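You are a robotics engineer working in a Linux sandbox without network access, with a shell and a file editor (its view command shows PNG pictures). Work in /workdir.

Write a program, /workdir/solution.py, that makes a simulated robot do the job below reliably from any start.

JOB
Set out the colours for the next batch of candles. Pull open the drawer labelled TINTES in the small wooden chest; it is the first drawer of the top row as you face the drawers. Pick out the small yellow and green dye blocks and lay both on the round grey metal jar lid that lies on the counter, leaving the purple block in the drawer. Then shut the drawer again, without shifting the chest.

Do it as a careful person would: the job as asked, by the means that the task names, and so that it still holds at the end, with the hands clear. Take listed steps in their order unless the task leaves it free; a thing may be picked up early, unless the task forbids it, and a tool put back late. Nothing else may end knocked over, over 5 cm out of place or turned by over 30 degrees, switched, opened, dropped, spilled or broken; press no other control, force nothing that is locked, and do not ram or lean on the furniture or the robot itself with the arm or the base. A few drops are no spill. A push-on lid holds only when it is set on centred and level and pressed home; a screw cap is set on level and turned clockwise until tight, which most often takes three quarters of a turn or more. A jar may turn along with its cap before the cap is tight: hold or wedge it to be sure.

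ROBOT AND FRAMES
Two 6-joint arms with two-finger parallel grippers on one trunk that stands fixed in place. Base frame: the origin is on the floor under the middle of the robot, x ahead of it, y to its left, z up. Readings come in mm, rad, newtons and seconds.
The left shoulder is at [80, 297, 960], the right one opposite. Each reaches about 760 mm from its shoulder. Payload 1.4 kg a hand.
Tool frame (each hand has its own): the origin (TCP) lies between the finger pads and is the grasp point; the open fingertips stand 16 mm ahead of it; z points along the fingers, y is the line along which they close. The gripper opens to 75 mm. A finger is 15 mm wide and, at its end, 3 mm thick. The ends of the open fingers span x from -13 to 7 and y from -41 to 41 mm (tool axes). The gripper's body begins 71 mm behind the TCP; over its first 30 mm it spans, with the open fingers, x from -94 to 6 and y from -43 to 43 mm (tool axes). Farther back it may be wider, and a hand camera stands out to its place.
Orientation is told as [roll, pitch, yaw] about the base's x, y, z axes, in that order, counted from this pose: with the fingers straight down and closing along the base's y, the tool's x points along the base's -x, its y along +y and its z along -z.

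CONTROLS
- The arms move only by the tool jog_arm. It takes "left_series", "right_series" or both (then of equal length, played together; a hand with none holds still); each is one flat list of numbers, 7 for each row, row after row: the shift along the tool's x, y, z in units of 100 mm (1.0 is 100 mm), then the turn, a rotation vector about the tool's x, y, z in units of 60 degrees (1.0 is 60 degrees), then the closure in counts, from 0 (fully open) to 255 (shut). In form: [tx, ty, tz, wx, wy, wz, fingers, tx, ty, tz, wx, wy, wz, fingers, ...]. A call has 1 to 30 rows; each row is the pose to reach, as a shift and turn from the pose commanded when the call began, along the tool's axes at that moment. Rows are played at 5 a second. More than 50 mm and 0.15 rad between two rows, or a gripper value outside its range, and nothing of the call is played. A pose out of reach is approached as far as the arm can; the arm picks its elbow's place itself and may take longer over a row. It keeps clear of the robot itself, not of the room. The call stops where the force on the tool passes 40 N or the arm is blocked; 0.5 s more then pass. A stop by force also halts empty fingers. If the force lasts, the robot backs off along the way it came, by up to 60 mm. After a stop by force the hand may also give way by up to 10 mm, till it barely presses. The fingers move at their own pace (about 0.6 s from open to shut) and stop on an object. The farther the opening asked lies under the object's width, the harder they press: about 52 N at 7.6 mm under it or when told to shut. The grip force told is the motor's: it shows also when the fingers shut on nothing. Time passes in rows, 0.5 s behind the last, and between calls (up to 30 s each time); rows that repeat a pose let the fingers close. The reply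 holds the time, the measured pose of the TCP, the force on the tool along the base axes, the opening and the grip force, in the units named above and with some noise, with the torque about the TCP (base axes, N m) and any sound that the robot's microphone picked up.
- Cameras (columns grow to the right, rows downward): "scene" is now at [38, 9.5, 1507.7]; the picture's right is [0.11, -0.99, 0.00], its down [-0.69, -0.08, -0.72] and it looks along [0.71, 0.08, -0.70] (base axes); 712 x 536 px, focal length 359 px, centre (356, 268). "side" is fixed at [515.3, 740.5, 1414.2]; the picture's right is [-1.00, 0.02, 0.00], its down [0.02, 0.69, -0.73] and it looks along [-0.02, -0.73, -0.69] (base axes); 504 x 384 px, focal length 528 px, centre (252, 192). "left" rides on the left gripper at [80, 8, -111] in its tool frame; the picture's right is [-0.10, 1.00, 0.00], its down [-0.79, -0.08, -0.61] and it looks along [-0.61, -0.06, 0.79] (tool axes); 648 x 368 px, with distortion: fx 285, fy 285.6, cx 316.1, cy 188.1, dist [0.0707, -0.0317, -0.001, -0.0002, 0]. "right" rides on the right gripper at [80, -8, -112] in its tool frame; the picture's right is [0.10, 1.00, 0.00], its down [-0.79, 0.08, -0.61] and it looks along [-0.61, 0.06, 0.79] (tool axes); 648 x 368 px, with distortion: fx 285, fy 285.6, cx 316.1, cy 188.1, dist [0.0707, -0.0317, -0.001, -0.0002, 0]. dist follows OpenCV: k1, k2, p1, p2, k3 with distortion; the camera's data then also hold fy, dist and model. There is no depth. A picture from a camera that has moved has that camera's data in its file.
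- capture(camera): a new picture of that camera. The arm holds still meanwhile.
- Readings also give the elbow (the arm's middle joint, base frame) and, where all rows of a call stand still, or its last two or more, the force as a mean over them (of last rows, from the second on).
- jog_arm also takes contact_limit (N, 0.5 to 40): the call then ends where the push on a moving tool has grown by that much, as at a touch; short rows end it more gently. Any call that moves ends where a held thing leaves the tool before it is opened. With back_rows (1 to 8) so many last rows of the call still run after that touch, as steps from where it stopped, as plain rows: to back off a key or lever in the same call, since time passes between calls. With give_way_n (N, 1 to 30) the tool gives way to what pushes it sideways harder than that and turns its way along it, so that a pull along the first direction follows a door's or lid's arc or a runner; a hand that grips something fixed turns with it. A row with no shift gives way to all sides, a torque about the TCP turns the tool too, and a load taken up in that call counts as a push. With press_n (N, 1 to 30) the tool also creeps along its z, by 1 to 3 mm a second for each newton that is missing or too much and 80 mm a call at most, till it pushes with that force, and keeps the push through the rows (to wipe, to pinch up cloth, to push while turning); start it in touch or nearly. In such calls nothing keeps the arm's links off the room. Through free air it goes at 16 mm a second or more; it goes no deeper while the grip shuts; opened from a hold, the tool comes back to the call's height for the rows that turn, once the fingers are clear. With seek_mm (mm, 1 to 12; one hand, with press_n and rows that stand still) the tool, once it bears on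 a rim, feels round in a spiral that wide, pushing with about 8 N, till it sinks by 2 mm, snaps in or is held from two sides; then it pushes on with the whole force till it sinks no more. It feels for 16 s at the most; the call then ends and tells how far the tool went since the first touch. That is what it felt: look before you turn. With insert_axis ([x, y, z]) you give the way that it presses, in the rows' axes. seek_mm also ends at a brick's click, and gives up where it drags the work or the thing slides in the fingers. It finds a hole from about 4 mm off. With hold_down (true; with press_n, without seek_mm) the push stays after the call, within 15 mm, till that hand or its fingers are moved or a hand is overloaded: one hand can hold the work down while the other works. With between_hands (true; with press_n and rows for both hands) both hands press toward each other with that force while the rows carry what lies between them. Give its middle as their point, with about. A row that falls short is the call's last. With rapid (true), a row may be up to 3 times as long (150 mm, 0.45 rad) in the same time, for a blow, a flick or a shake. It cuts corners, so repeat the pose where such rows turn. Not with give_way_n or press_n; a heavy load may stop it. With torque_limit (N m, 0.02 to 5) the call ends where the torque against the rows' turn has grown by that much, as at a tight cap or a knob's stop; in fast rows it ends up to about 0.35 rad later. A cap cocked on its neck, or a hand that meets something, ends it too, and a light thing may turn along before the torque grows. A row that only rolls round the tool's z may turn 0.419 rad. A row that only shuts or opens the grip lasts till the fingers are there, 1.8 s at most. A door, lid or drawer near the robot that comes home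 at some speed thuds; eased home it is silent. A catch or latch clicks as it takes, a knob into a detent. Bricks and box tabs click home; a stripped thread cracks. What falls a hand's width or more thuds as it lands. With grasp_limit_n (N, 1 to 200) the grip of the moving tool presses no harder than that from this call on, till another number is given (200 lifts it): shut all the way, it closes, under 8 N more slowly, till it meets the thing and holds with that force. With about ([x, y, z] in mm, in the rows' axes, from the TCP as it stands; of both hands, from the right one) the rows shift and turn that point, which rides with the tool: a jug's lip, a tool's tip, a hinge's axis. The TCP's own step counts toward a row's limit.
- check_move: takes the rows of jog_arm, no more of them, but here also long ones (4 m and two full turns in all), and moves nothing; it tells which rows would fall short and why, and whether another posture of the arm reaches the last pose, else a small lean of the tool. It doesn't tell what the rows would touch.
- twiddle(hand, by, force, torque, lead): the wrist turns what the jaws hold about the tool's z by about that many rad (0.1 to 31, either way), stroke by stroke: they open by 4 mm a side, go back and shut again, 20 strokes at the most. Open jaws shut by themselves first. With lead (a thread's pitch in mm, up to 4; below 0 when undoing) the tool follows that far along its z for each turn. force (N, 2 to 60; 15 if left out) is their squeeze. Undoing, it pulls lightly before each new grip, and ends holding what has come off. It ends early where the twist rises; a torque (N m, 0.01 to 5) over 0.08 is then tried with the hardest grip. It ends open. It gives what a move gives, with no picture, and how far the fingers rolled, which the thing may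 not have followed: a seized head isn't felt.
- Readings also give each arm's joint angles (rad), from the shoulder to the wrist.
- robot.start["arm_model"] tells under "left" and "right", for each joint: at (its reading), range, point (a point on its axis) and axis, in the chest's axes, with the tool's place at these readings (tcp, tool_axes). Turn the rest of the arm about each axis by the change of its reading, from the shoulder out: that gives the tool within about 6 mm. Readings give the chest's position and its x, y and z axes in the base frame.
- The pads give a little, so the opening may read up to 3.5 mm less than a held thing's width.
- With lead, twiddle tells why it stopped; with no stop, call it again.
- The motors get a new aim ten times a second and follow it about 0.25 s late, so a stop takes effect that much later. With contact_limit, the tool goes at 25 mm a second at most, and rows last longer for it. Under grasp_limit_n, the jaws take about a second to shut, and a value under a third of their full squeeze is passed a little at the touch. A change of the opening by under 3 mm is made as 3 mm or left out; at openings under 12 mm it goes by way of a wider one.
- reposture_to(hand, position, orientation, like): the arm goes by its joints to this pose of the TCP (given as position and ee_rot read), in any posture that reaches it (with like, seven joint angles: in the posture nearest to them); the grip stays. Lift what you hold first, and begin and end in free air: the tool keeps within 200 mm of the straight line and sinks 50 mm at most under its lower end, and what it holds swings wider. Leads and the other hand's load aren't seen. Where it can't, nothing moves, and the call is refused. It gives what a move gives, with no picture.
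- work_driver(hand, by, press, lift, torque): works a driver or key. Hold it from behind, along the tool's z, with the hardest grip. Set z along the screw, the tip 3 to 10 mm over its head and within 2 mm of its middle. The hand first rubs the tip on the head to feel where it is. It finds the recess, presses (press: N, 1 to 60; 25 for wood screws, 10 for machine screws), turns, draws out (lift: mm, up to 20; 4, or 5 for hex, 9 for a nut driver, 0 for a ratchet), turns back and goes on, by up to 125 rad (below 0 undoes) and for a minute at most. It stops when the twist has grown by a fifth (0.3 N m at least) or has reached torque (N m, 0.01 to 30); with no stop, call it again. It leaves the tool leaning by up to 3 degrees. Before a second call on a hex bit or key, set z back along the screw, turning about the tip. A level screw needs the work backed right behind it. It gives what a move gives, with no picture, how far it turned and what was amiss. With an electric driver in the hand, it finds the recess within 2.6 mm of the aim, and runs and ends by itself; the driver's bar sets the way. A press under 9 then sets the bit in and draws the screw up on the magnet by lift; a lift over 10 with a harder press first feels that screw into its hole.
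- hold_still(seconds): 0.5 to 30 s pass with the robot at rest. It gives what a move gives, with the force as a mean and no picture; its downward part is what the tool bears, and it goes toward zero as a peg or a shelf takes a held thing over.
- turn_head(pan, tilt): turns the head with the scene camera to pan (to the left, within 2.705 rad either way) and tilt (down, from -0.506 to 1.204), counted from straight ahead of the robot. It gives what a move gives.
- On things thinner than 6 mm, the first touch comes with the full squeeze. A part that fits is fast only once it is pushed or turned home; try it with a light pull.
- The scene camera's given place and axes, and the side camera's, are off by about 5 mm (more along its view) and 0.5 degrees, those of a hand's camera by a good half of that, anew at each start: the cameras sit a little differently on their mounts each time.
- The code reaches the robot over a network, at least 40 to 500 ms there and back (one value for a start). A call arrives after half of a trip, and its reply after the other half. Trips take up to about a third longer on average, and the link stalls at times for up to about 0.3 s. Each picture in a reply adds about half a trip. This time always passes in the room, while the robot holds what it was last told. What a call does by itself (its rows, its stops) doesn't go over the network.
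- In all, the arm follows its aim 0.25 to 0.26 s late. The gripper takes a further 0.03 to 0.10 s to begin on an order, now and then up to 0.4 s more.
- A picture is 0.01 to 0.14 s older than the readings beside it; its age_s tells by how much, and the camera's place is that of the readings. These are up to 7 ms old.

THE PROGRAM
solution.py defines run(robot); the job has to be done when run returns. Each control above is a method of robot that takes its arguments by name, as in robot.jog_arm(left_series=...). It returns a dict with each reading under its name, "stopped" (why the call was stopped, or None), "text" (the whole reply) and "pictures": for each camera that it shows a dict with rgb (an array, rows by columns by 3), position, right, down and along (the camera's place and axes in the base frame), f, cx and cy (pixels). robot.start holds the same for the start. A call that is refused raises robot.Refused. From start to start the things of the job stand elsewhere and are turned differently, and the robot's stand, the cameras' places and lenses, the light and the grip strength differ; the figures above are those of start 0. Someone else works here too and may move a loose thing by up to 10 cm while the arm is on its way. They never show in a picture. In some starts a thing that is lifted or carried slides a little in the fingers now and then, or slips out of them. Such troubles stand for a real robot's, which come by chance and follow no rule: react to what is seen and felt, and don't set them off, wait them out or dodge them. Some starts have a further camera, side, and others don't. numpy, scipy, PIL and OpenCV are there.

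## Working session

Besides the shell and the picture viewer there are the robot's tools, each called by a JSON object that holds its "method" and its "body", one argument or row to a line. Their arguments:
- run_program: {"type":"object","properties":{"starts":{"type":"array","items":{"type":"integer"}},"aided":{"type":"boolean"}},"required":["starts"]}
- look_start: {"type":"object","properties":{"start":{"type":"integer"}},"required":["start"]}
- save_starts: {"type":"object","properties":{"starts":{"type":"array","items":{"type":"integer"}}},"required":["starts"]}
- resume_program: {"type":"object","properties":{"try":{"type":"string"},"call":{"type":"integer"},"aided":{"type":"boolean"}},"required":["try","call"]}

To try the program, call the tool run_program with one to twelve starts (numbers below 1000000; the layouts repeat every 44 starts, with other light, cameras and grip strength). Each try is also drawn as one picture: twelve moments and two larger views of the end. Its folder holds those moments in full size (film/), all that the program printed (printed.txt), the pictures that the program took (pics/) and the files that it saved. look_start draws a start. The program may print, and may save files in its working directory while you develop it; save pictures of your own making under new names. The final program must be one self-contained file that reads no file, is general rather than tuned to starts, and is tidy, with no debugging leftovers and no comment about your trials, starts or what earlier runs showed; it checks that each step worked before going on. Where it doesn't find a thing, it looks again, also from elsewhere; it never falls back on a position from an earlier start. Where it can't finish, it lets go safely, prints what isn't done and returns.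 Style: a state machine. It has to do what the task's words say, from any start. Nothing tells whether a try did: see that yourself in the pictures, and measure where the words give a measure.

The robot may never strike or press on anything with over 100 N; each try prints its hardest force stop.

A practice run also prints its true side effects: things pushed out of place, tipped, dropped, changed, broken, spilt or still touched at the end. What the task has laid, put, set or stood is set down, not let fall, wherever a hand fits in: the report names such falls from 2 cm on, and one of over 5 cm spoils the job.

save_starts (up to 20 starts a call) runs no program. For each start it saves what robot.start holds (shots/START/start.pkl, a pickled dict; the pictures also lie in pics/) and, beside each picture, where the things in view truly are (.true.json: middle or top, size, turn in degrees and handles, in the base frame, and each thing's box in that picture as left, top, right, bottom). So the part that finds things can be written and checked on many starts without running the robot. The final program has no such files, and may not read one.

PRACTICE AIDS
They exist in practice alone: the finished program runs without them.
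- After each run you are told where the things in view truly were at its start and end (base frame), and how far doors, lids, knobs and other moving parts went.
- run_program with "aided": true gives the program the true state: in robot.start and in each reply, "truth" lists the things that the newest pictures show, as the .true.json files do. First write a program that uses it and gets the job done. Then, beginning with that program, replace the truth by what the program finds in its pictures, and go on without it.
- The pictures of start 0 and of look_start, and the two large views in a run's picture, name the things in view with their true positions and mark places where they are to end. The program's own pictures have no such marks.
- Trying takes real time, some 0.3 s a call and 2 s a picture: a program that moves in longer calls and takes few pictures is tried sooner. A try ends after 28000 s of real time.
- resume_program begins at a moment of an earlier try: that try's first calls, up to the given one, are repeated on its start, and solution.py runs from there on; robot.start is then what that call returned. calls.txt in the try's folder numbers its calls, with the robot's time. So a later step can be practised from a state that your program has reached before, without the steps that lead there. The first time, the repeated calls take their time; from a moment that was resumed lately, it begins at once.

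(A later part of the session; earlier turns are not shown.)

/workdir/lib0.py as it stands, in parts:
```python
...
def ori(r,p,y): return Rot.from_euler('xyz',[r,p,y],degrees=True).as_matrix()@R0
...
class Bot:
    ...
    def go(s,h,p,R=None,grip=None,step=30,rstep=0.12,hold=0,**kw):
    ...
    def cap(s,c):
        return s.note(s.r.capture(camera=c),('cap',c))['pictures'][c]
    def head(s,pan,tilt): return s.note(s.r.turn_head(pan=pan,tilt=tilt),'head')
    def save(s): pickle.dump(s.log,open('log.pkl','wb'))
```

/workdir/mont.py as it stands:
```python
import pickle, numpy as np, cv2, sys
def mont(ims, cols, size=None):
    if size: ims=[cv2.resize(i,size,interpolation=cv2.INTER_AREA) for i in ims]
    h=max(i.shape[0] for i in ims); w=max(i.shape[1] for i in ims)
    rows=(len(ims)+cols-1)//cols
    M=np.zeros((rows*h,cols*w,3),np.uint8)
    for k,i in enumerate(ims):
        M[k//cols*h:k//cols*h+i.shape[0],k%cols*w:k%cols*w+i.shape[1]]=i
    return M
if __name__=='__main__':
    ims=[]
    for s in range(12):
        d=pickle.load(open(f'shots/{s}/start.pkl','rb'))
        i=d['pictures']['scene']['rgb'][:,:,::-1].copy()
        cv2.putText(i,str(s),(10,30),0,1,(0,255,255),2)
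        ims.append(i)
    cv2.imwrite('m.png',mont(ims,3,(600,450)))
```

```bash
cd /workdir; ls runs/004_start2 runs/004_start2/*/; cat runs/004_start2/calls.txt; head -30 runs/004_start2/printed.txt | cut -c1-600; python3 -c "
import glob,cv2
from mont import mont
cv2.imwrite('m.png',mont([cv2.imread(f) for f in sorted(glob.glob('runs/004_start2/pics/*.png'))[4:]],3))"
```

```text
runs/004_start2:
calls.txt
film
film.png
log.pkl
pics
printed.txt
solution.py

runs/004_start2/film/:
00_0s.png
01_5s.png
02_5s.png
03_5s.png
04_5s.png
05_11s.png
06_11s.png
07_13s.png
08_13s.png
09_18s.png
10_18s.png
11_20s.png

runs/004_start2/pics/:
000_left.json
000_left.png
000_right.json
000_right.png
000_scene.json
000_scene.png
000_side.json
000_side.png
005_scene.json
005_scene.png
008_right.json
008_right.png
011_right.json
011_right.png
013_right.json
013_right.png
014_scene.json
014_scene.png
015_side.json
015_side.png
017_left.json
017_left.png
019_left.json
019_left.png
022_right.json
022_right.png
023_left.json
023_left.png
1 2.0 s jog_arm
2 4.2 s jog_arm
3 5.3 s turn_head
4 5.4 s capture
5 8.4 s jog_arm
6 9.8 s jog_arm
7 9.9 s capture
8 11.1 s jog_arm
9 11.1 s capture
10 12.4 s jog_arm
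11 12.5 s capture
12 12.6 s capture
13 12.7 s capture
14 16.1 s jog_arm
15 16.2 s capture
16 17.6 s jog_arm
17 17.7 s capture
18 19.3 s jog_arm
19 19.3 s capture
20 19.4 s capture
[{'name': 'dye drawer', 'centre': [542.0, -73.0, 830.0], 'handles': [[470.0, -73.0, 828.0]], 'moves': 'slides', 'axis': [-1.0, 0.0, 0.0], 'now': 0.0, 'shut_open': [0.0, 100.0]}, {'name': 'metal jar lid', 'centre': [545.0, 72.0, 726.0], 'size': [74.0, 72.0, 12.0], 'yaw': 44.0, 'tilt': 0, 'foot_top_z': [720.0, 732.0]}, {'name': 'wick drawer', 'centre': [542.0, -180.0, 830.0], 'handles': [[470.0, -180.0, 828.0]], 'moves': 'slides', 'axis': [-1.0, 0.0, 0.0], 'now': 0.0, 'shut_open': [0.0, 100.0]}, {'name': 'tag drawer', 'centre': [542.0, -287.0, 830.0], 'handles': [[470.0, -287.0, 828.0]], 'moves'
left cmd [ 330.  330. 1000.] [0. 0. 0.] err [-0.4  0.2 -3.3] [0.5 1.  0.2] F [2.7, -1.3, -1.4] gap 75.1 0.0 t 2.0 None []
t: 2.0
left_position: [329.6, 330.2, 996.7]
left_ee_rot: [0.009, 0.017, 0.003]
left_force: [2.7, -1.3, -1.4]
left_ft_torque: [0.07, -0.03, 0.04]
left_finger_gap: 75.1
left_finger_force: 0.0
left_joint angles: [-0.091, 0.182, 0.0, 1.564, 1.414, 1.581, -0.087]
left_elbow: [127.1, 306.0, 1219.8]
right_position: [292.4, -161.4, 1017.4]
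right_ee_rot: [0.007, -0.004, -0.002]
right_force: [-1.0, -1.0, -0.8]
right_ft_torque: [-0.02, -0.03, 0.03]
right_finger_gap: 75.1
right_finger_force: 0.1
right_joint angles: [0.461, 0.145, 0.0, 1.52, 1.471, 1.566, 0.463]
right_elbow: [111.8, -274.3, 1221.1]
left joints allow a turn about the tool's z of: [2.094, -2.269]
chest position: [0.0, -0.1, 960.2]
chest axes: [[1.0, 0.0, 0.0], [0.0, 1.0, 0.0], [0.0, 0.0, 1.0]]
head pan, tilt: [-0.188, 0.853]
right cmd [ 300. -400. 1000.] [0. 0. 0.] err [-3.2  1.2  0.8] [-0.2  0.4 -0.3] F [-4.6, 1.9, -1.9] gap 75.1 0.1 t 4.2 None []
t: 5.3
left_position: [329.8, 330.4, 997.6]
left_ee_rot: [0.005, 0.012, 0.005]
left_force: [1.7, -0.4, -0.6]
left_ft_torque: [0.07, 0.0, 0.07]
left_finger_gap: 75.1
```

View /workdir/runs/004_start2/film.png

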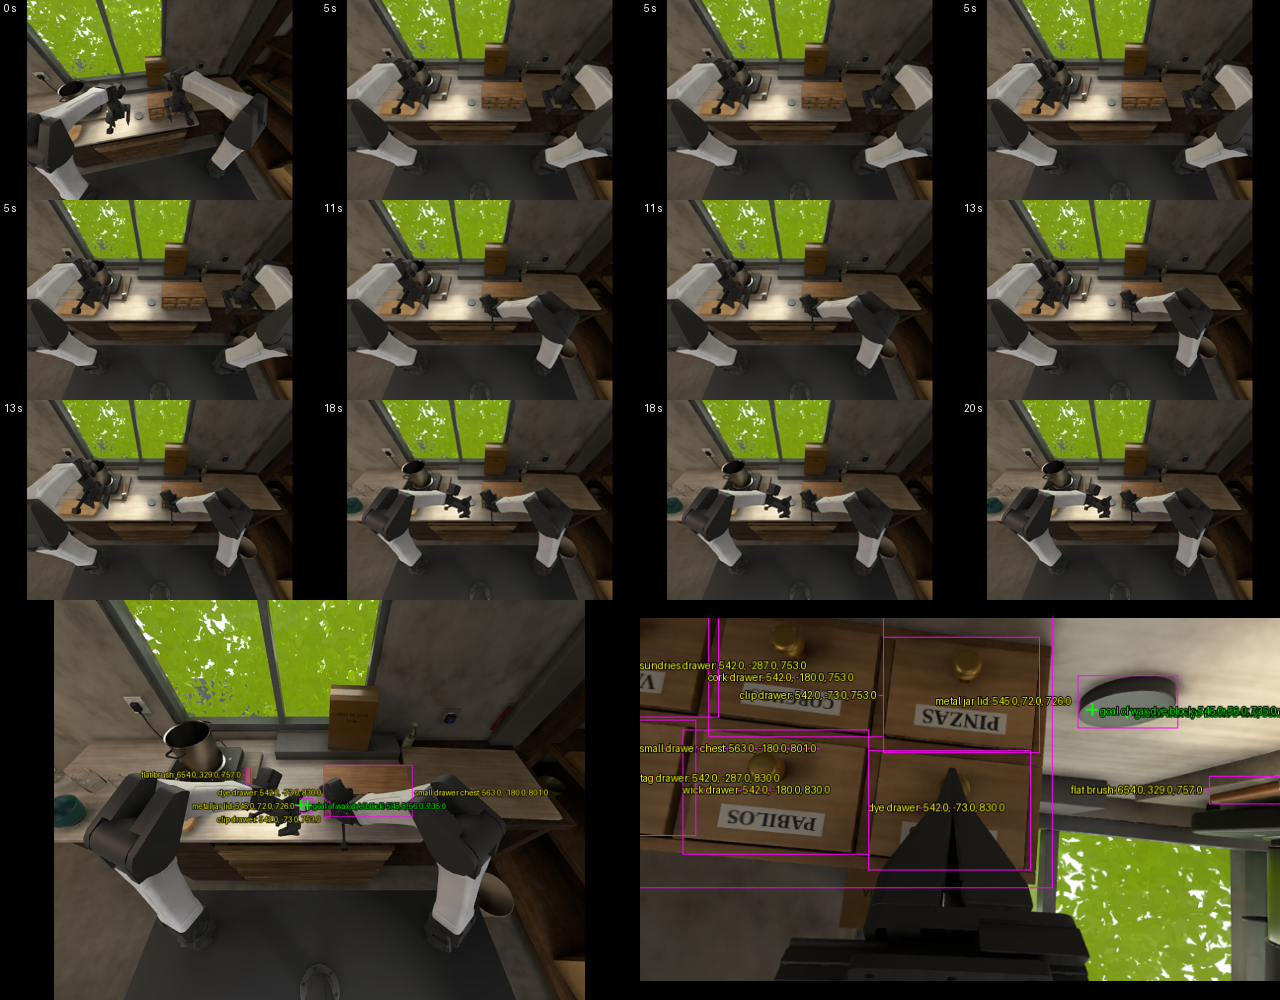

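View /workdir/m.png

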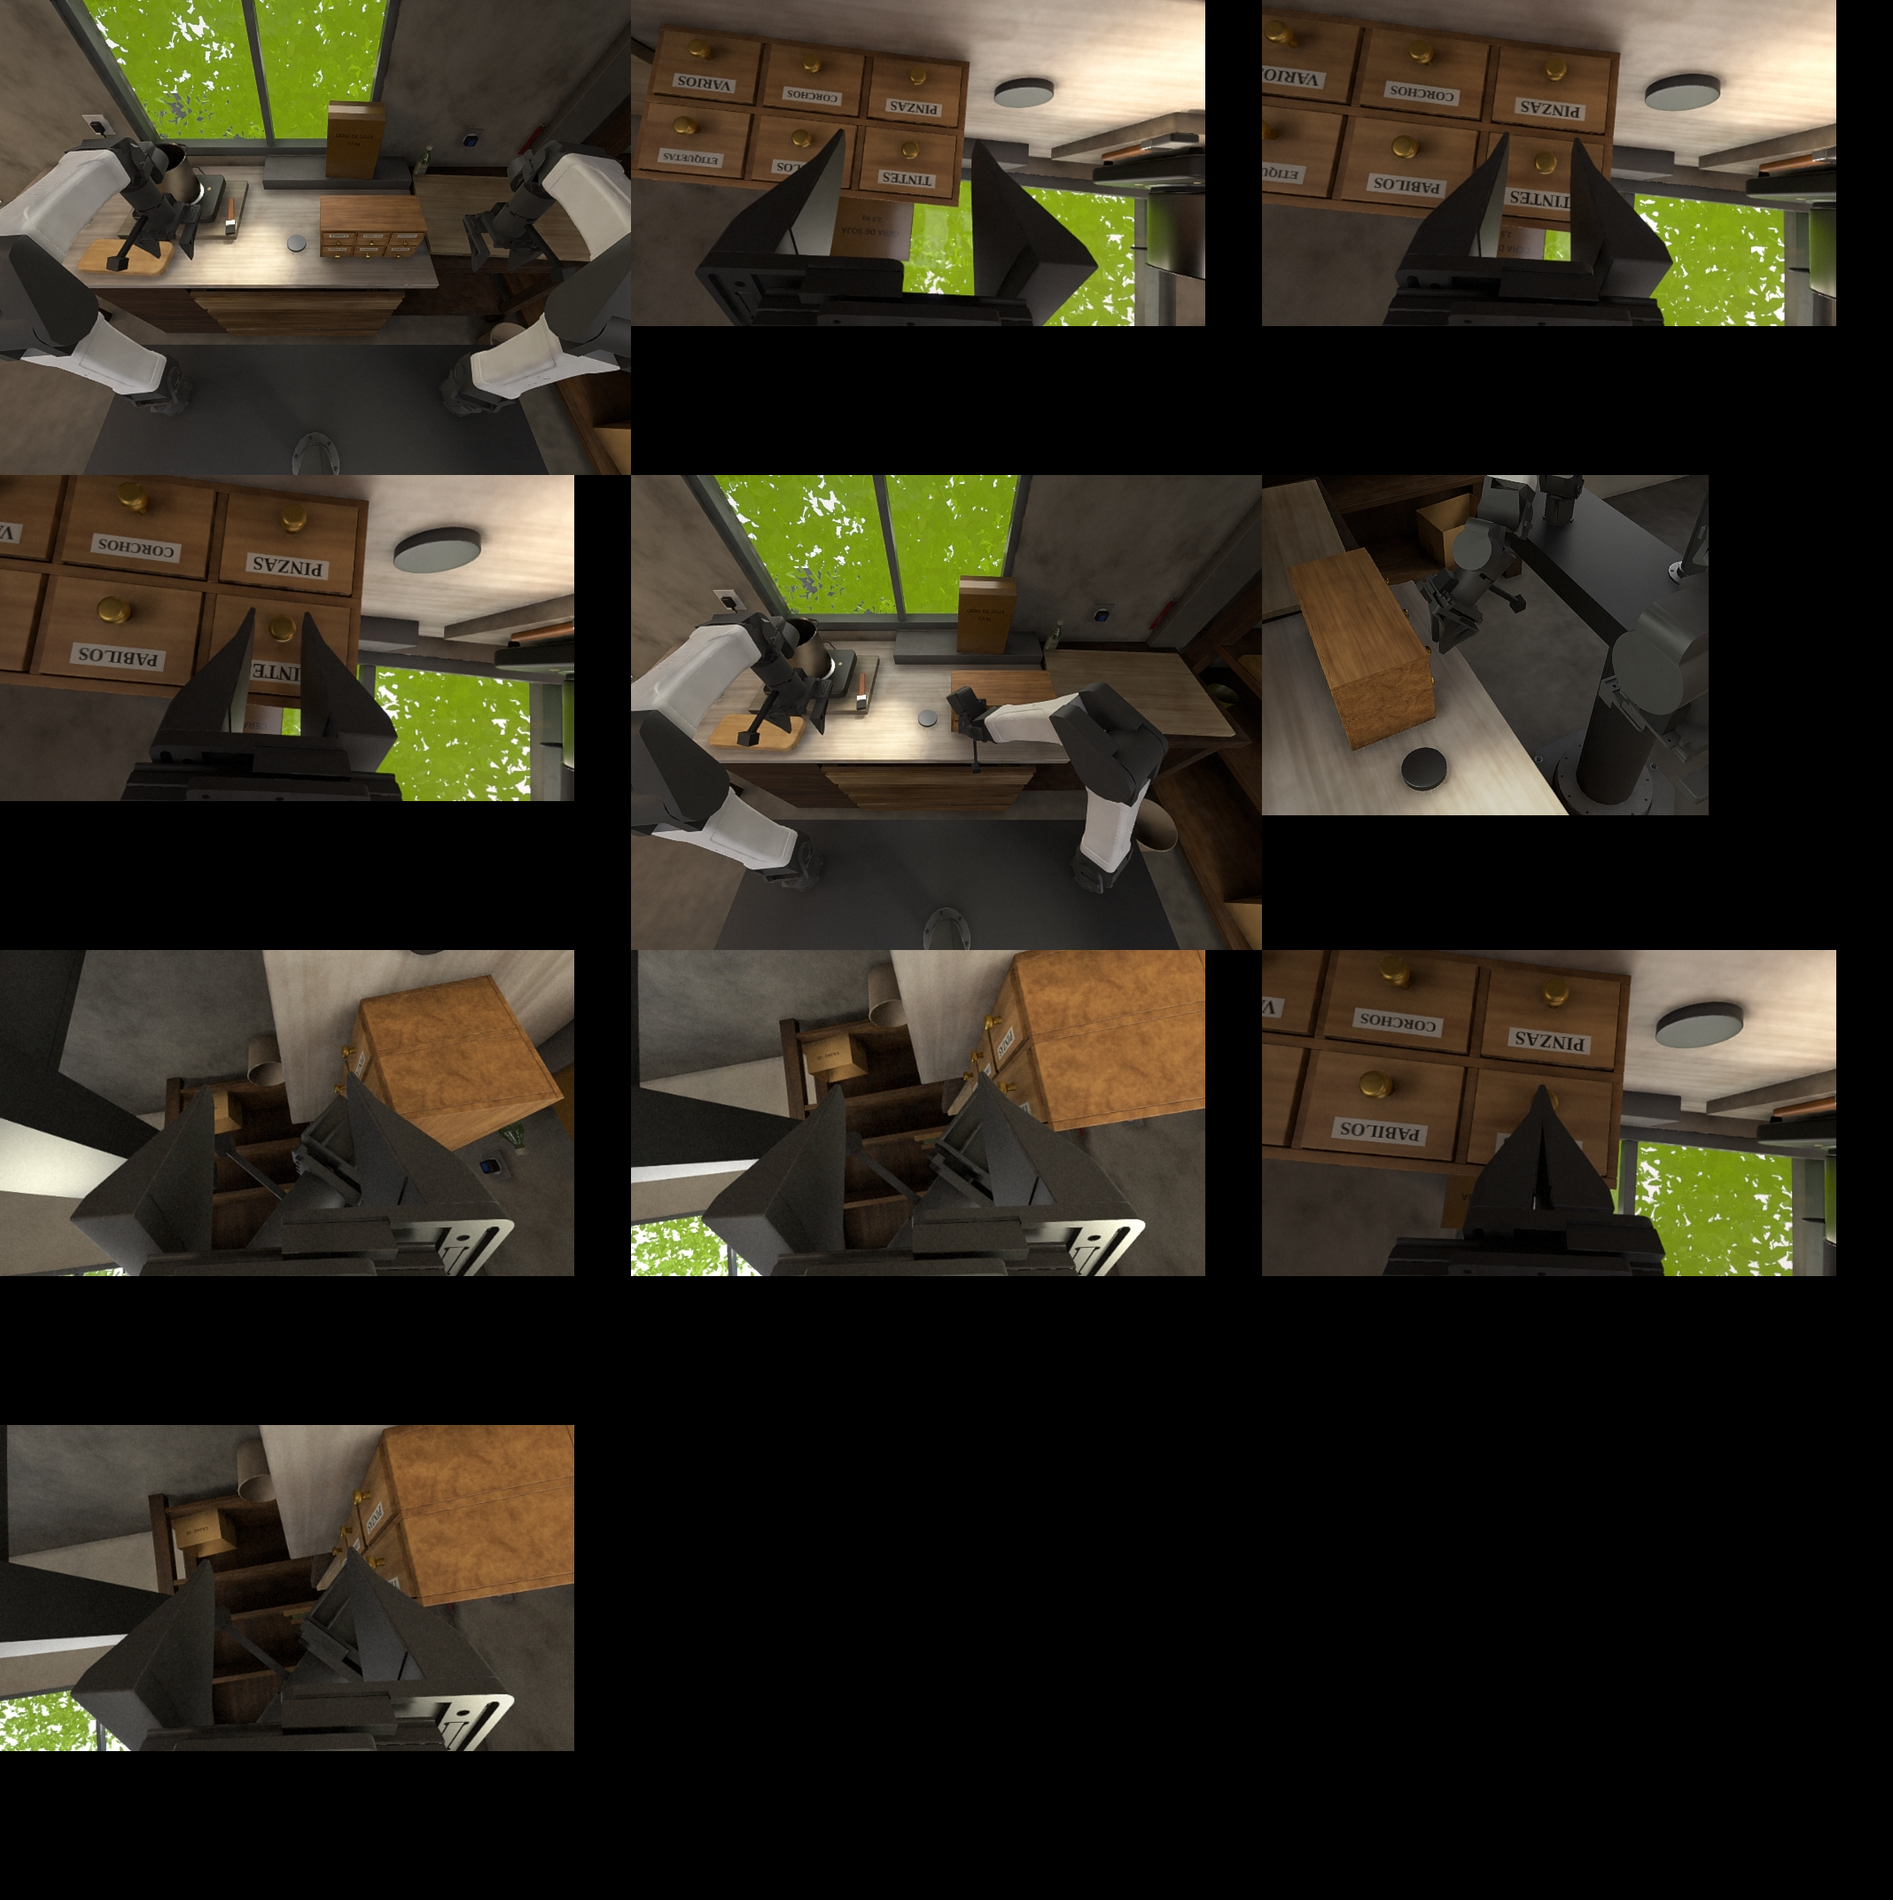

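```bash
cd /workdir; cat > e2.py <<'E'
def run(robot):
    b=Bot(robot)
    try:
        k=np.array(b.truth['dye drawer']['handles'][0])
        b.go('left',[330,330,1000],ori(0,0,0))
        b.go('right',[k[0]-150,k[1],950],ori(0,-45,0))
        b.go('right',[k[0]-60,k[1],835],ori(0,-45,0),grip=128); b.cap('right')
        b.go('right',[k[0]-3,k[1],828],ori(0,-45,0),contact_limit=8); b.cap('right')
        b.go('right',None,grip=255,hold=3,grasp_limit_n=25); b.cap('right'); b.cap('side')
        p,R=b.cmd['right']
        for d in (20,40,60,80,90,96):
            b.go('right',p+[-d,0,0],step=8,contact_limit=15); b.cap('right'); print(b.truth['dye drawer'],b.truth.get('small drawer chest'))
        b.go('right',None,grip=128,hold=3)
        b.go('right',p+[-125,0,20])
        b.go('right',p+[-125,0,120])
        b.head(-0.1,1.1)
        b.go('right',[k[0]-40,k[1],930],ori(0,0,0),grip=0); b.cap('right')
        b.go('right',[k[0]-10,k[1],920],ori(0,20,0),grip=0); b.cap('right')
        b.go('right',[k[0]-30,k[1],920],ori(0,-20,0),grip=0); b.cap('right')
        b.go('right',[300,-400,1000],ori(0,0,0)); b.cap('scene'); b.cap('side')
        for n,t in b.truth.items(): print(t)
        b.go('left',[300,100,1000],ori(0,0,-90)); b.cap('scene');b.cap('side')
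        b.go('left',[300,100,1100],ori(-60,0,0),grip=160); b.cap('scene');b.cap('side')
    finally: b.save()
E
cat lib0.py e2.py > solution.py
```

```text
(no output)
```

{"method": "run_program", "body": {
  "starts": [2],
  "aided": true
}}

```text
start 2: the program ran to its end; ended at 38 s after 40 calls; force stops 0; side effects: none; picture: runs/005_start2/film.png
truly, at the start (base frame, mm): dye drawer middle [542.0, -73.0, 830.0], slid to 0.0 (shut 0.0, open 100.0); metal jar lid middle [545.0, 72.0, 726.0], turned 44.0 degrees; wick drawer middle [542.0, -180.0, 830.0], slid to 0.0 (shut 0.0, open 100.0); tag drawer middle [542.0, -287.0, 830.0], slid to 0.0 (shut 0.0, open 100.0); clip drawer middle [542.0, -73.0, 753.0], slid to 0.0 (shut 0.0, open 100.0); small drawer chest middle [563.0, -180.0, 801.0], turned -90.0 degrees; cork drawer middle [542.0, -180.0, 753.0], slid to 0.0 (shut 0.0, open 100.0); flat brush middle [654.0, 329.0, 757.0], turned -170.0 degrees; sundries drawer middle [542.0, -287.0, 753.0], slid to 0.0 (shut 0.0, open 100.0)
truly, at the end (base frame, mm): dye drawer middle [457.0, -73.0, 830.0], slid to 85.4 (shut 0.0, open 100.0); metal jar lid middle [545.0, 72.0, 726.0], turned 44.0 degrees; wax dye block middle [455.0, -73.0, 814.0], turned -70.0 degrees; wax dye block middle [467.0, -97.0, 814.0], turned -50.0 degrees; tag drawer middle [542.0, -288.0, 830.0], slid to 0.0 (shut 0.0, open 100.0); sundries drawer middle [542.0, -288.0, 753.0], slid to 0.0 (shut 0.0, open 100.0); wick drawer middle [542.0, -180.0, 830.0], slid to 0.0 (shut 0.0, open 100.0); clip drawer middle [542.0, -73.0, 753.0], slid to 0.0 (shut 0.0, open 100.0); cork drawer middle [542.0, -180.0, 753.0], slid to 0.0 (shut 0.0, open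 100.0); small drawer chest middle [563.0, -180.0, 801.0], turned -90.0 degrees
truly, parts that move: dye drawer slides from 0 (shut) to 100 (open) mm: 0 at the start, 0 to 85.4 on the way, 85.4 at the end; wick drawer slides from 0 (shut) to 100 (open) mm: 0 at the start, 0 to 0 on the way, 0 at the end; tag drawer slides from 0 (shut) to 100 (open) mm: 0 at the start, 0 to 0 on the way, 0 at the end; clip drawer slides from 0 (shut) to 100 (open) mm: 0 at the start, 0 to 0 on the way, 0 at the end; cork drawer slides from 0 (shut) to 100 (open) mm: 0 at the start, 0 to 0 on the way, 0 at the end; sundries drawer slides from 0 (shut) to 100 (open) mm: 0 at the start, 0 to 0 on the way, 0 at the end; black hot plate dial turns from 0 (shut) to 180 (open) degrees: 0 at the start, 0 to 0 on the way, 0 at the end
9  -0.1 -48.7] [ -0.2 -19.1  -0.3] F [-2.1, 2.3, -3.1] gap 75.1 0.0 t 32.2 None []
{'name': 'dye drawer', 'centre': [457.0, -73.0, 830.0], 'handles': [[384.0, -73.0, 828.0]], 'moves': 'slides', 'axis': [-1.0, 0.0, 0.0], 'now': 85.4, 'shut_open': [0.0, 100.0]}
{'name': 'metal jar lid', 'centre': [545.0, 72.0, 726.0], 'size': [74.0, 72.0, 12.0], 'yaw': 44.0, 'tilt': 0, 'foot_top_z': [720.0, 732.0]}
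{'name': 'wick drawer', 'centre': [542.0, -180.0, 830.0], 'handles': [[470.0, -180.0, 828.0]], 'moves': 'slides', 'axis': [-1.0, 0.0, 0.0], 'now': 0.0, 'shut_open': [0.0, 100.0]}
{'name': 'tag drawer', 'centre': [542.0, -288.0, 830.0], 'handles': [[470.0, -288.0, 828.0]], 'moves': 'slides', 'axis': [-1.0, 0.0, 0.0], 'now': 0.0, 'shut_open': [0.0, 100.0]}
{'name': 'clip drawer', 'centre': [542.0, -73.0, 753.0], 'handles': [[470.0, -73.0, 751.0]], 'moves': 'slides', 'axis': [-1.0, 0.0, 0.0], 'now': 0.0, 'shut_open': [0.0, 100.0]}
{'name': 'small drawer chest', 'centre': [563.0, -180.0, 801.0], 'size': [330.0, 150.0, 162.0], 'yaw': -90.0, 'tilt': 0, 'foot_top_z': [720.0, 882.0]}
{'name': 'cork drawer', 'centre': [542.0, -180.0, 753.0], 'handles': [[470.0, -180.0, 751.0]], 'moves': 'slides', 'axis': [-1.0, 0.0, 0.0], 'now': 0.0, 'shut_open': [0.0, 100.0]}
{'name': 'flat brush', 'centre': [654.0, 329.0, 757.0], 'size': [182.0, 36.0, 14.0], 'yaw': -170.0, 'tilt': 0, 'foot_top_z': [750.0, 764.0]}
{'name': 'sundries drawer', 'centre': [542.0, -288.0, 753.0], 'handles': [[470.0, -288.0, 751.0]], 'moves': 'slides', 'axis': [-1.0, 0.0, 0.0], 'now': 0.0, 'shut_open': [0.0, 100.0]}
{'name': 'black hot plate dial', 'centre': [591.0, 525.0, 786.0], 'handles': [[584.0, 525.0, 786.0]], 'moves': 'turns', 'axis': [1.0, 0.0, 0.0], 'pivot': [599.0, 525.0, 786.0], 'now': 0.0, 'shut_open': [0.0, 180.0]}
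{'name': 'rounded board', 'centre': [480.0, 665.0, 736.0], 'size': [299.0, 129.0, 32.0], 'yaw': -93.0, 'tilt': 0, 'foot_top_z': [720.0, 752.0]}
{'name': 'wax dye block', 'centre': [467.0, -97.0, 814.0], 'size': [14.0, 14.0, 8.0], 'yaw': -50.0, 'tilt': 0, 'foot_top_z': [810.0, 818.0]}
{'name': 'cork stopper', 'centre': [573.0, -192.0, 742.0], 'size': [41.0, 41.0, 18.0], 'yaw': -90.0, 'tilt': 0, 'foot_top_z': [733.0, 751.0]}
left cmd [ 300.  100. 1000.] [  0.   0. -90.] err [-0.4  1.  -0.4] [-0.1 -0.   0.4] F [0.2, -0.5, 0.4] gap 75.1 0.1 t 35.8 None []
left cmd [ 300.  100. 1100.] [-60.   0.   0.] err [ -1.3   0.5 -76.4] [ 33.8 -33.9 -58.6] F [-3.4, 2.8, -3.8] gap 28.6 0.1 t 37.6 None []
```

```bash
cd /workdir; grep -v "^{" runs/005_start2/printed.txt | cut -c1-300 | head -80; grep -o "'now': [0-9.]*" runs/005_start2/printed.txt | head -7;  cat > show.py <<'E'
import glob,cv2,sys
from mont import mont
fs=sorted(glob.glob(sys.argv[1]+'/pics/*.png'))
sel=fs[int(sys.argv[2]):int(sys.argv[3])] if len(sys.argv)>2 else fs
ims=[]
for f in sel:
    i=cv2.imread(f); cv2.putText(i,f.split('/')[-1],(5,15),0,0.5,(0,255,255),1); ims.append(i)
cv2.imwrite('m.png',mont(ims,3)); print(len(fs))
E
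python3 show.py runs/005_start2 13 30
```

```text
left cmd [ 330.  330. 1000.] [0. 0. 0.] err [-0.4  0.2 -3.3] [0.5 1.  0.2] F [2.7, -1.3, -1.4] gap 75.1 0.0 t 2.0 None []
right cmd [320. -73. 950.] [  0. -45.   0.] err [0.6 0.  2.4] [-0.   0.1  0.1] F [0.1, -0.4, 3.5] gap 75.1 0.1 t 4.0 None []
right cmd [410. -73. 835.] [  0. -45.   0.] err [-4.3 -2.7  0.4] [-0.3  0.3 -0.2] F [-2.9, -2.0, 1.5] gap 37.1 0.1 t 5.5 None []
right cmd [467. -73. 828.] [  0. -45.   0.] err [-1.7 -0.5  2.6] [ 0.3 -0.4 -0.2] F [-6.2, -3.3, 1.2] gap 37.1 0.0 t 8.5 None []
right cmd [467. -73. 828.] [  0. -45.   0.] err [-1.3  1.5  3.4] [ 0.6 -0.3  0.3] F [-1.4, -0.3, 1.6] gap 17.0 21.1 t 11.0 None []
right cmd [447. -73. 828.] [  0. -45.   0.] err [6.6 3.7 3.7] [ 0.9 -1.3  0.3] F [4.1, 3.2, -0.9] gap 17.0 20.7 t 12.5 None []
right cmd [427. -73. 828.] [  0. -45.   0.] err [6.4 4.2 3.5] [ 1.  -1.2  0.4] F [4.4, 3.9, -0.9] gap 17.0 20.4 t 14.0 None []
right cmd [407. -73. 828.] [  0. -45.   0.] err [6.5 4.4 3.3] [ 1.  -1.2  0.3] F [5.3, 1.8, 0.0] gap 17.0 20.8 t 15.5 None []
right cmd [387. -73. 828.] [  0. -45.   0.] err [6.2 4.6 3. ] [ 1.  -1.1  0.3] F [4.0, 3.0, 0.1] gap 17.0 20.4 t 17.0 None []
right cmd [377. -73. 828.] [  0. -45.   0.] err [6.1 4.5 3. ] [ 1.  -1.1  0.4] F [4.1, 3.7, 0.1] gap 17.0 21.2 t 18.1 None []
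right cmd [371. -73. 828.] [  0. -45.   0.] err [6.6 4.6 2.9] [ 1.  -1.1  0.4] F [3.5, 1.7, -0.8] gap 17.0 21.1 t 19.0 None []
right cmd [371. -73. 828.] [  0. -45.   0.] err [2.1 0.5 0. ] [-0.1  0.   0. ] F [2.6, 1.3, -0.7] gap 37.1 0.0 t 20.7 None []
right cmd [342. -73. 848.] [  0. -45.   0.] err [ 2.2  1.1 -2. ] [0.1 0.2 0.4] F [4.5, 3.6, -2.0] gap 37.1 0.0 t 21.6 None []
right cmd [342. -73. 948.] [  0. -45.   0.] err [-0.1 -0.6 -6.8] [-0.6  0.8  0.4] F [0.0, -1.1, -2.5] gap 37.1 0.1 t 23.0 None []
right cmd [430. -73. 930.] [0. 0. 0.] err [-1.   0.6  3.9] [ 0.1 -0.7  0.2] F [-9.3, -5.0, -2.1] gap 75.1 0.0 t 26.2 None []
right cmd [460. -73. 920.] [ 0. 20.  0.] err [-29.6   0.4  11.9] [  0.  -19.6   0. ] F [-11.2, -5.4, -3.5] gap 75.1 0.0 t 27.1 None []
right cmd [440. -73. 920.] [  0. -20.   0.] err [-27.2  -1.1  -1.4] [  0.2 -18.1  -0.1] F [5.9, 5.5, 0.4] gap 75.1 0.2 t 28.9 None []
right cmd [ 300. -400. 1000.] [0. 0. 0.] err [-46.9  -0.1 -48.7] [ -0.2 -19.1  -0.3] F [-2.1, 2.3, -3.1] gap 75.1 0.0 t 32.2 None []
left cmd [ 300.  100. 1000.] [  0.   0. -90.] err [-0.4  1.  -0.4] [-0.1 -0.   0.4] F [0.2, -0.5, 0.4] gap 75.1 0.1 t 35.8 None []
left cmd [ 300.  100. 1100.] [-60.   0.   0.] err [ -1.3   0.5 -76.4] [ 33.8 -33.9 -58.6] F [-3.4, 2.8, -3.8] gap 28.6 0.1 t 37.6 None []
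'now': 10.7
'now': 30.3
'now': 50.0
'now': 70.1
'now': 80.1
'now': 85.3
'now': 85.4
23
```

View /workdir/m.png

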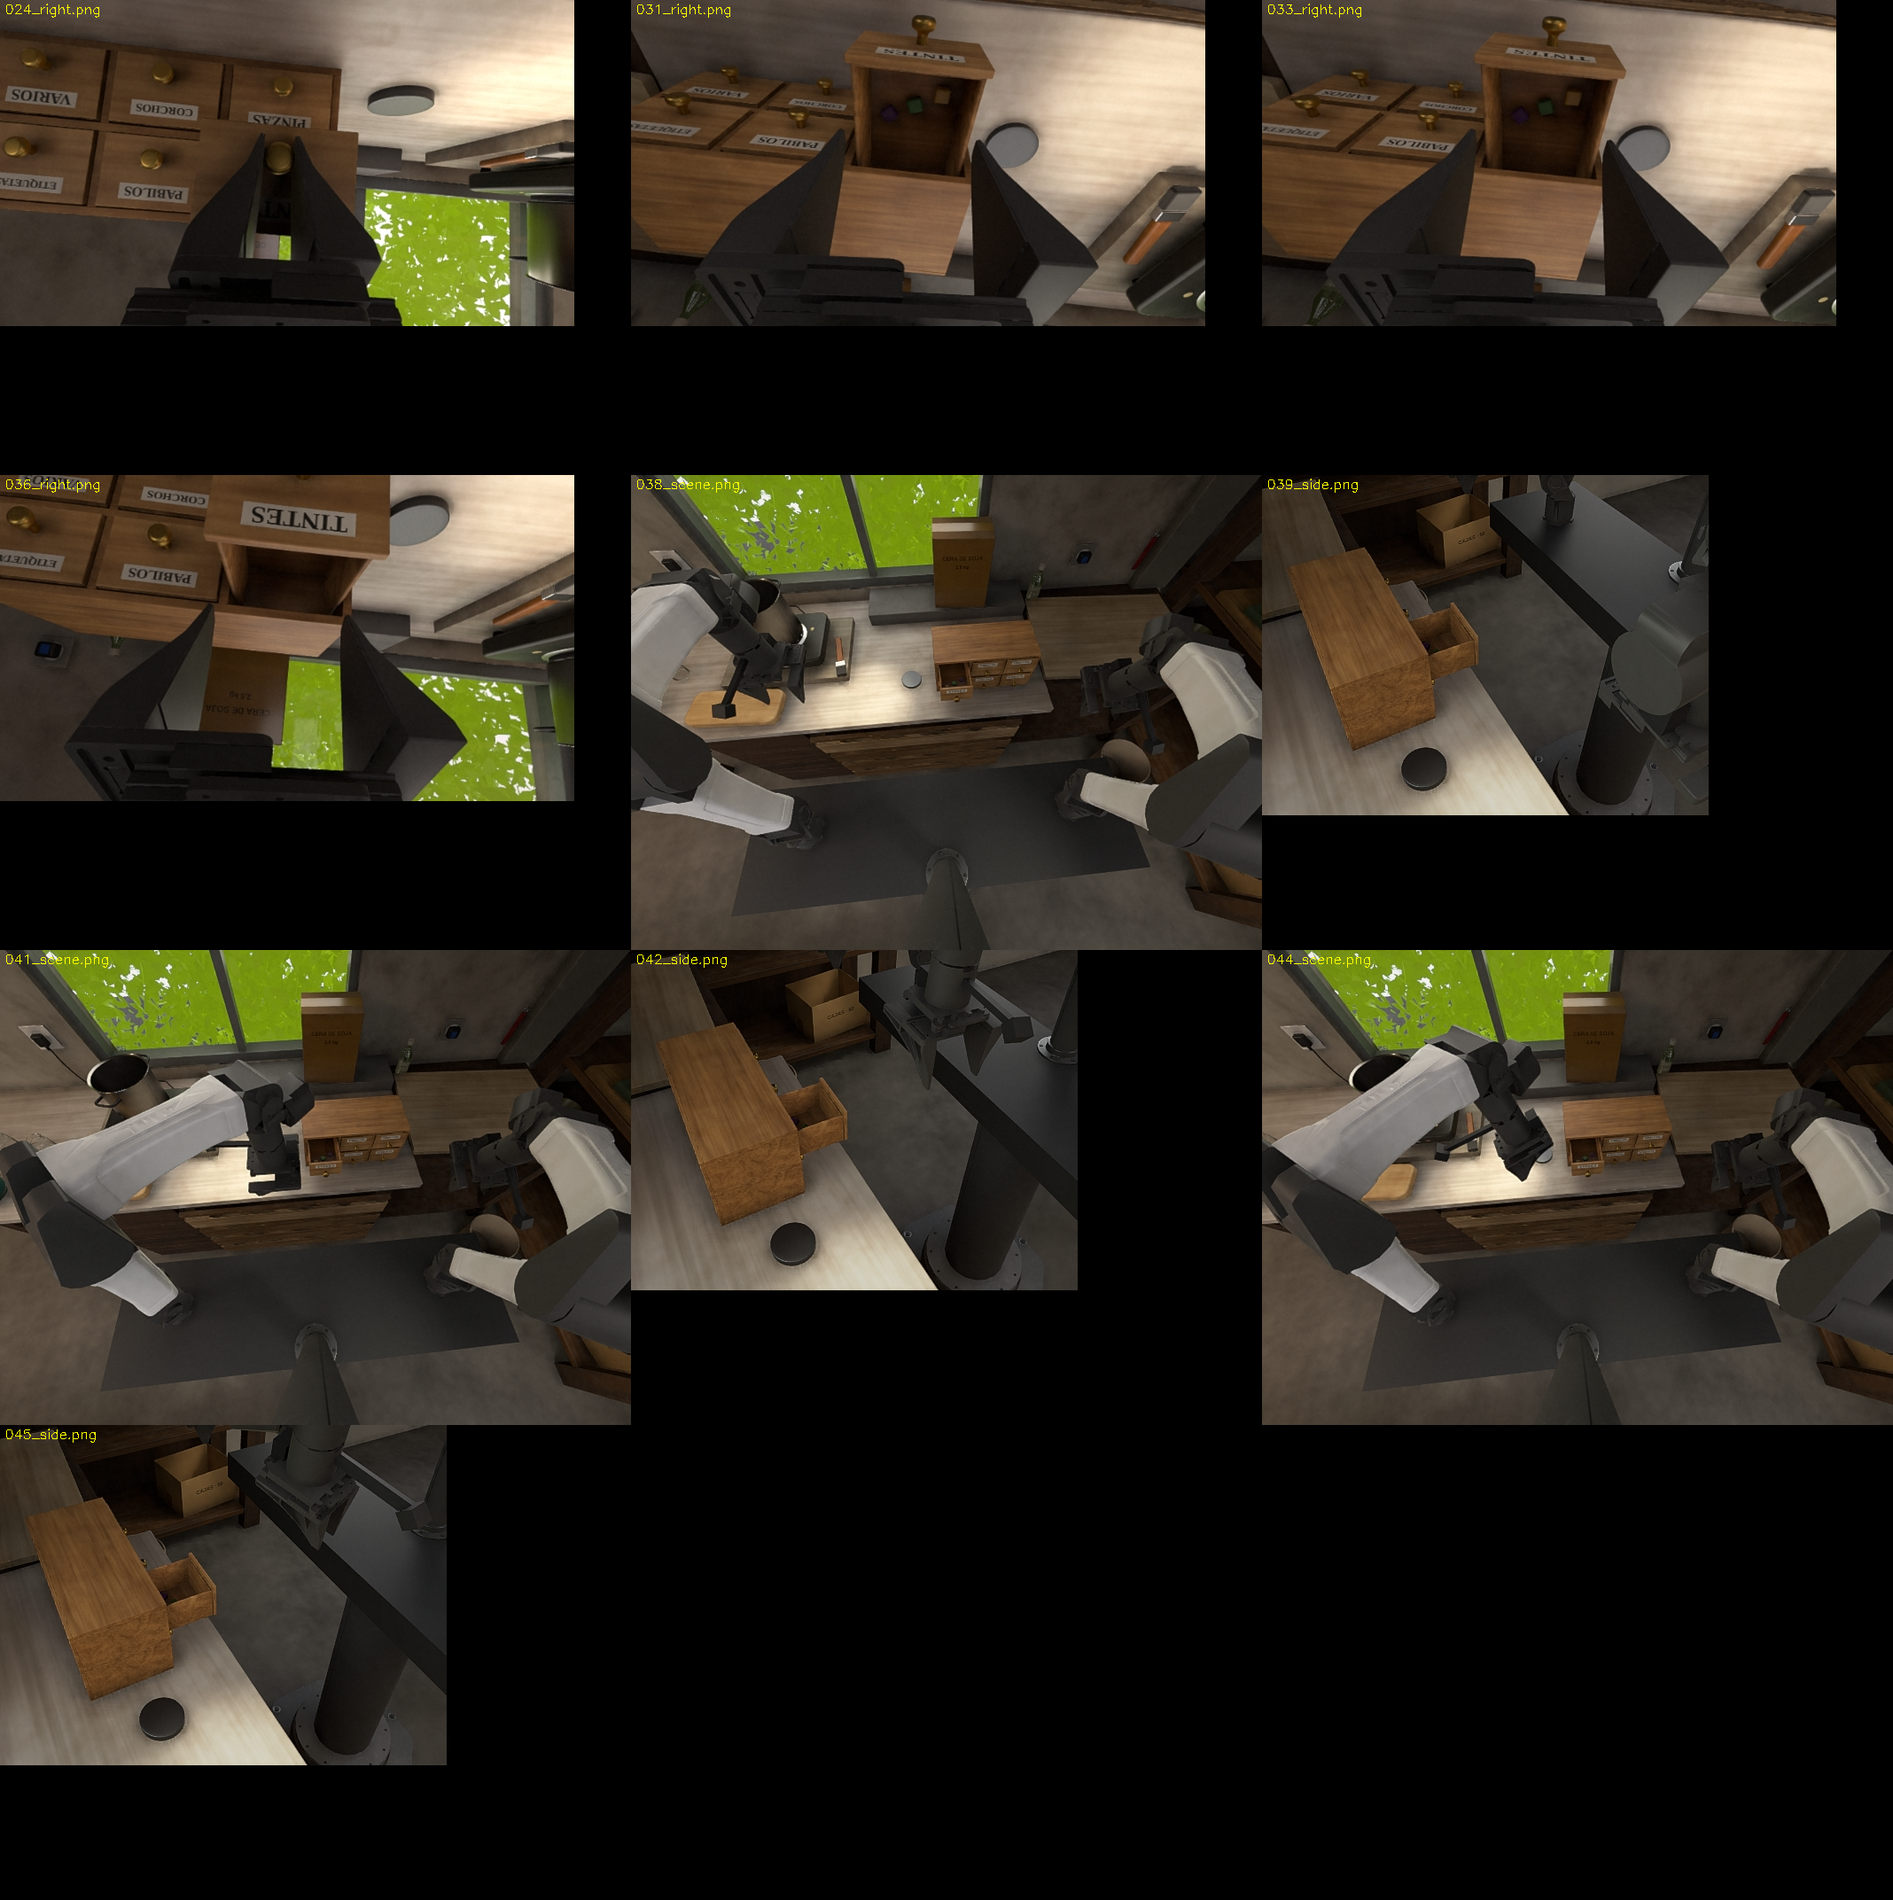

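```bash
cd /workdir; python3 -c "
import cv2,numpy as np,pickle
from mont import mont
a=cv2.imread('runs/005_start2/pics/031_right.png')[0:230,200:460]
b=cv2.imread('runs/005_start2/pics/038_scene.png')[150:265,310:440]
c=cv2.imread('runs/005_start2/pics/042_side.png')[0:230,170:430]
d=cv2.imread('runs/005_start2/pics/045_side.png')[0:230,170:430]
g=lambda i:(255*(i/255.)**0.6).astype(np.uint8)
cv2.imwrite('m.png',mont([cv2.resize(g(i),(910,805),interpolation=cv2.INTER_CUBIC) for i in (a,b,c,d)],2))
L=pickle.load(open('runs/005_start2/log.pkl','rb'))
for tag,r in L:
    if tag[0]=='cap' and any('wax' in t['name'] for t in r['truth']): print([t for t in r['truth'] if 'wax' in t['name']])
for tag,r in L:
    if tag[0]=='go' and abs(tag[2][0]-460)<1: print(r['text'], r.keys())
print(L[-3][1]['text'])
"
```

```text
[{'name': 'wax dye block', 'centre': [443.0, -49.0, 814.0], 'size': [14.0, 14.0, 8.0], 'yaw': -90.0, 'tilt': 0, 'foot_top_z': [810.0, 818.0]}, {'name': 'wax dye block', 'centre': [455.0, -73.0, 814.0], 'size': [14.0, 14.0, 8.0], 'yaw': -70.0, 'tilt': 0, 'foot_top_z': [810.0, 818.0]}, {'name': 'wax dye block', 'centre': [467.0, -97.0, 814.0], 'size': [14.0, 14.0, 8.0], 'yaw': -50.0, 'tilt': 0, 'foot_top_z': [810.0, 818.0]}]
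[{'name': 'wax dye block', 'centre': [443.0, -49.0, 814.0], 'size': [14.0, 14.0, 8.0], 'yaw': -90.0, 'tilt': 0, 'foot_top_z': [810.0, 818.0]}, {'name': 'wax dye block', 'centre': [455.0, -73.0, 814.0], 'size': [14.0, 14.0, 8.0], 'yaw': -70.0, 'tilt': 0, 'foot_top_z': [810.0, 818.0]}, {'name': 'wax dye block', 'centre': [467.0, -97.0, 814.0], 'size': [14.0, 14.0, 8.0], 'yaw': -50.0, 'tilt': 0, 'foot_top_z': [810.0, 818.0]}]
[{'name': 'wax dye block', 'centre': [455.0, -73.0, 814.0], 'size': [14.0, 14.0, 8.0], 'yaw': -70.0, 'tilt': 0, 'foot_top_z': [810.0, 818.0]}, {'name': 'wax dye block', 'centre': [467.0, -97.0, 814.0], 'size': [14.0, 14.0, 8.0], 'yaw': -50.0, 'tilt': 0, 'foot_top_z': [810.0, 818.0]}]
[{'name': 'wax dye block', 'centre': [455.0, -73.0, 814.0], 'size': [14.0, 14.0, 8.0], 'yaw': -70.0, 'tilt': 0, 'foot_top_z': [810.0, 818.0]}, {'name': 'wax dye block', 'centre': [467.0, -97.0, 814.0], 'size': [14.0, 14.0, 8.0], 'yaw': -50.0, 'tilt': 0, 'foot_top_z': [810.0, 818.0]}]
[{'name': 'wax dye block', 'centre': [455.0, -73.0, 814.0], 'size': [14.0, 14.0, 8.0], 'yaw': -70.0, 'tilt': 0, 'foot_top_z': [810.0, 818.0]}, {'name': 'wax dye block', 'centre': [467.0, -97.0, 814.0], 'size': [14.0, 14.0, 8.0], 'yaw': -50.0, 'tilt': 0, 'foot_top_z': [810.0, 818.0]}]
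[{'name': 'wax dye block', 'centre': [455.0, -73.0, 814.0], 'size': [14.0, 14.0, 8.0], 'yaw': -70.0, 'tilt': 0, 'foot_top_z': [810.0, 818.0]}, {'name': 'wax dye block', 'centre': [467.0, -97.0, 814.0], 'size': [14.0, 14.0, 8.0], 'yaw': -50.0, 'tilt': 0, 'foot_top_z': [810.0, 818.0]}]
[{'name': 'wax dye block', 'centre': [455.0, -73.0, 814.0], 'size': [14.0, 14.0, 8.0], 'yaw': -70.0, 'tilt': 0, 'foot_top_z': [810.0, 818.0]}, {'name': 'wax dye block', 'centre': [467.0, -97.0, 814.0], 'size': [14.0, 14.0, 8.0], 'yaw': -50.0, 'tilt': 0, 'foot_top_z': [810.0, 818.0]}]
t: 27.1
left_position: [330.4, 330.9, 997.5]
left_ee_rot: [0.009, 0.014, 0.003]
left_force: [0.3, -1.2, -2.1]
left_ft_torque: [0.03, -0.04, 0.02]
left_finger_gap: 75.1
left_finger_force: 0.1
left_joint angles: [-0.094, 0.18, 0.0, 1.562, 1.414, 1.581, -0.089]
left_elbow: [127.1, 306.0, 1219.8]
right_position: [430.4, -72.6, 931.9]
right_ee_rot: [0.0, 0.007, 0.0]
right_force: [-11.2, -5.4, -3.5]
right_ft_torque: [-0.02, -0.06, -0.06]
right_finger_gap: 75.1
right_finger_force: 0.0
right_joint angles: [0.501, 0.899, 0.0, 0.721, 1.529, 1.567, 0.499]
right_elbow: [258.9, -191.1, 1123.8]
right hand out of reach, approached as far as the arm can: row 1 (row 1: joint 4 at its end (1 is at the shoulder); short by 9.0 mm and 0.105 rad)
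right joints allow a turn about the tool's z of: [1.571, -0.175]
chest position: [0.0, -0.1, 960.2]
chest axes: [[1.0, 0.0, 0.0], [0.0, 1.0, 0.0], [0.0, 0.0, 1.0]]
head pan, tilt: [-0.099, 1.098] dict_keys(['stopped', 'text', 't', 'left_position', 'left_ee_rot', 'left_force', 'left_ft_torque', 'left_finger_gap', 'left_finger_force', 'left_joint angles', 'left_elbow', 'right_position', 'right_ee_rot', 'right_force', 'right_ft_torque', 'right_finger_gap', 'right_finger_force', 'right_joint angles', 'right_elbow', 'right hand out of reach, approached as far as the arm can', "right joints allow a turn about the tool's z of", 'chest position', 'chest axes', 'head pan, tilt', 'truth', 'pictures'])
t: 37.6
left_position: [298.7, 100.5, 1023.6]
left_ee_rot: [-0.265, -0.175, -1.155]
left_force: [-3.4, 2.8, -3.8]
left_ft_torque: [0.0, -0.12, -0.06]
left_finger_gap: 28.6
left_finger_force: 0.1
left_joint angles: [0.602, 0.302, 0.0, 1.306, 1.531, 1.255, -0.574]
left_elbow: [141.0, 243.9, 1211.9]
left hand out of reach, approached as far as the arm can: row 5 (row 5: joint 4 at its end (1 is at the shoulder); short by 5.0 mm and 0.052 rad)
right_position: [253.2, -400.2, 951.5]
right_ee_rot: [-0.003, -0.333, -0.004]
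right_force: [-1.4, 1.1, -1.2]
right_ft_torque: [-0.04, 0.01, -0.03]
right_finger_gap: 75.1
right_finger_force: 0.0
right_joint angles: [-0.504, -0.337, 0.0, 2.21, 0.972, 1.417, -0.476]
right_elbow: [0.9, -267.0, 1208.9]
left joints allow a turn about the tool's z of: [1.396, -2.793]
chest position: [0.0, -0.1, 960.2]
chest axes: [[1.0, 0.0, 0.0], [0.0, 1.0, 0.0], [0.0, 0.0, 1.0]]
head pan, tilt: [-0.099, 1.098]
```

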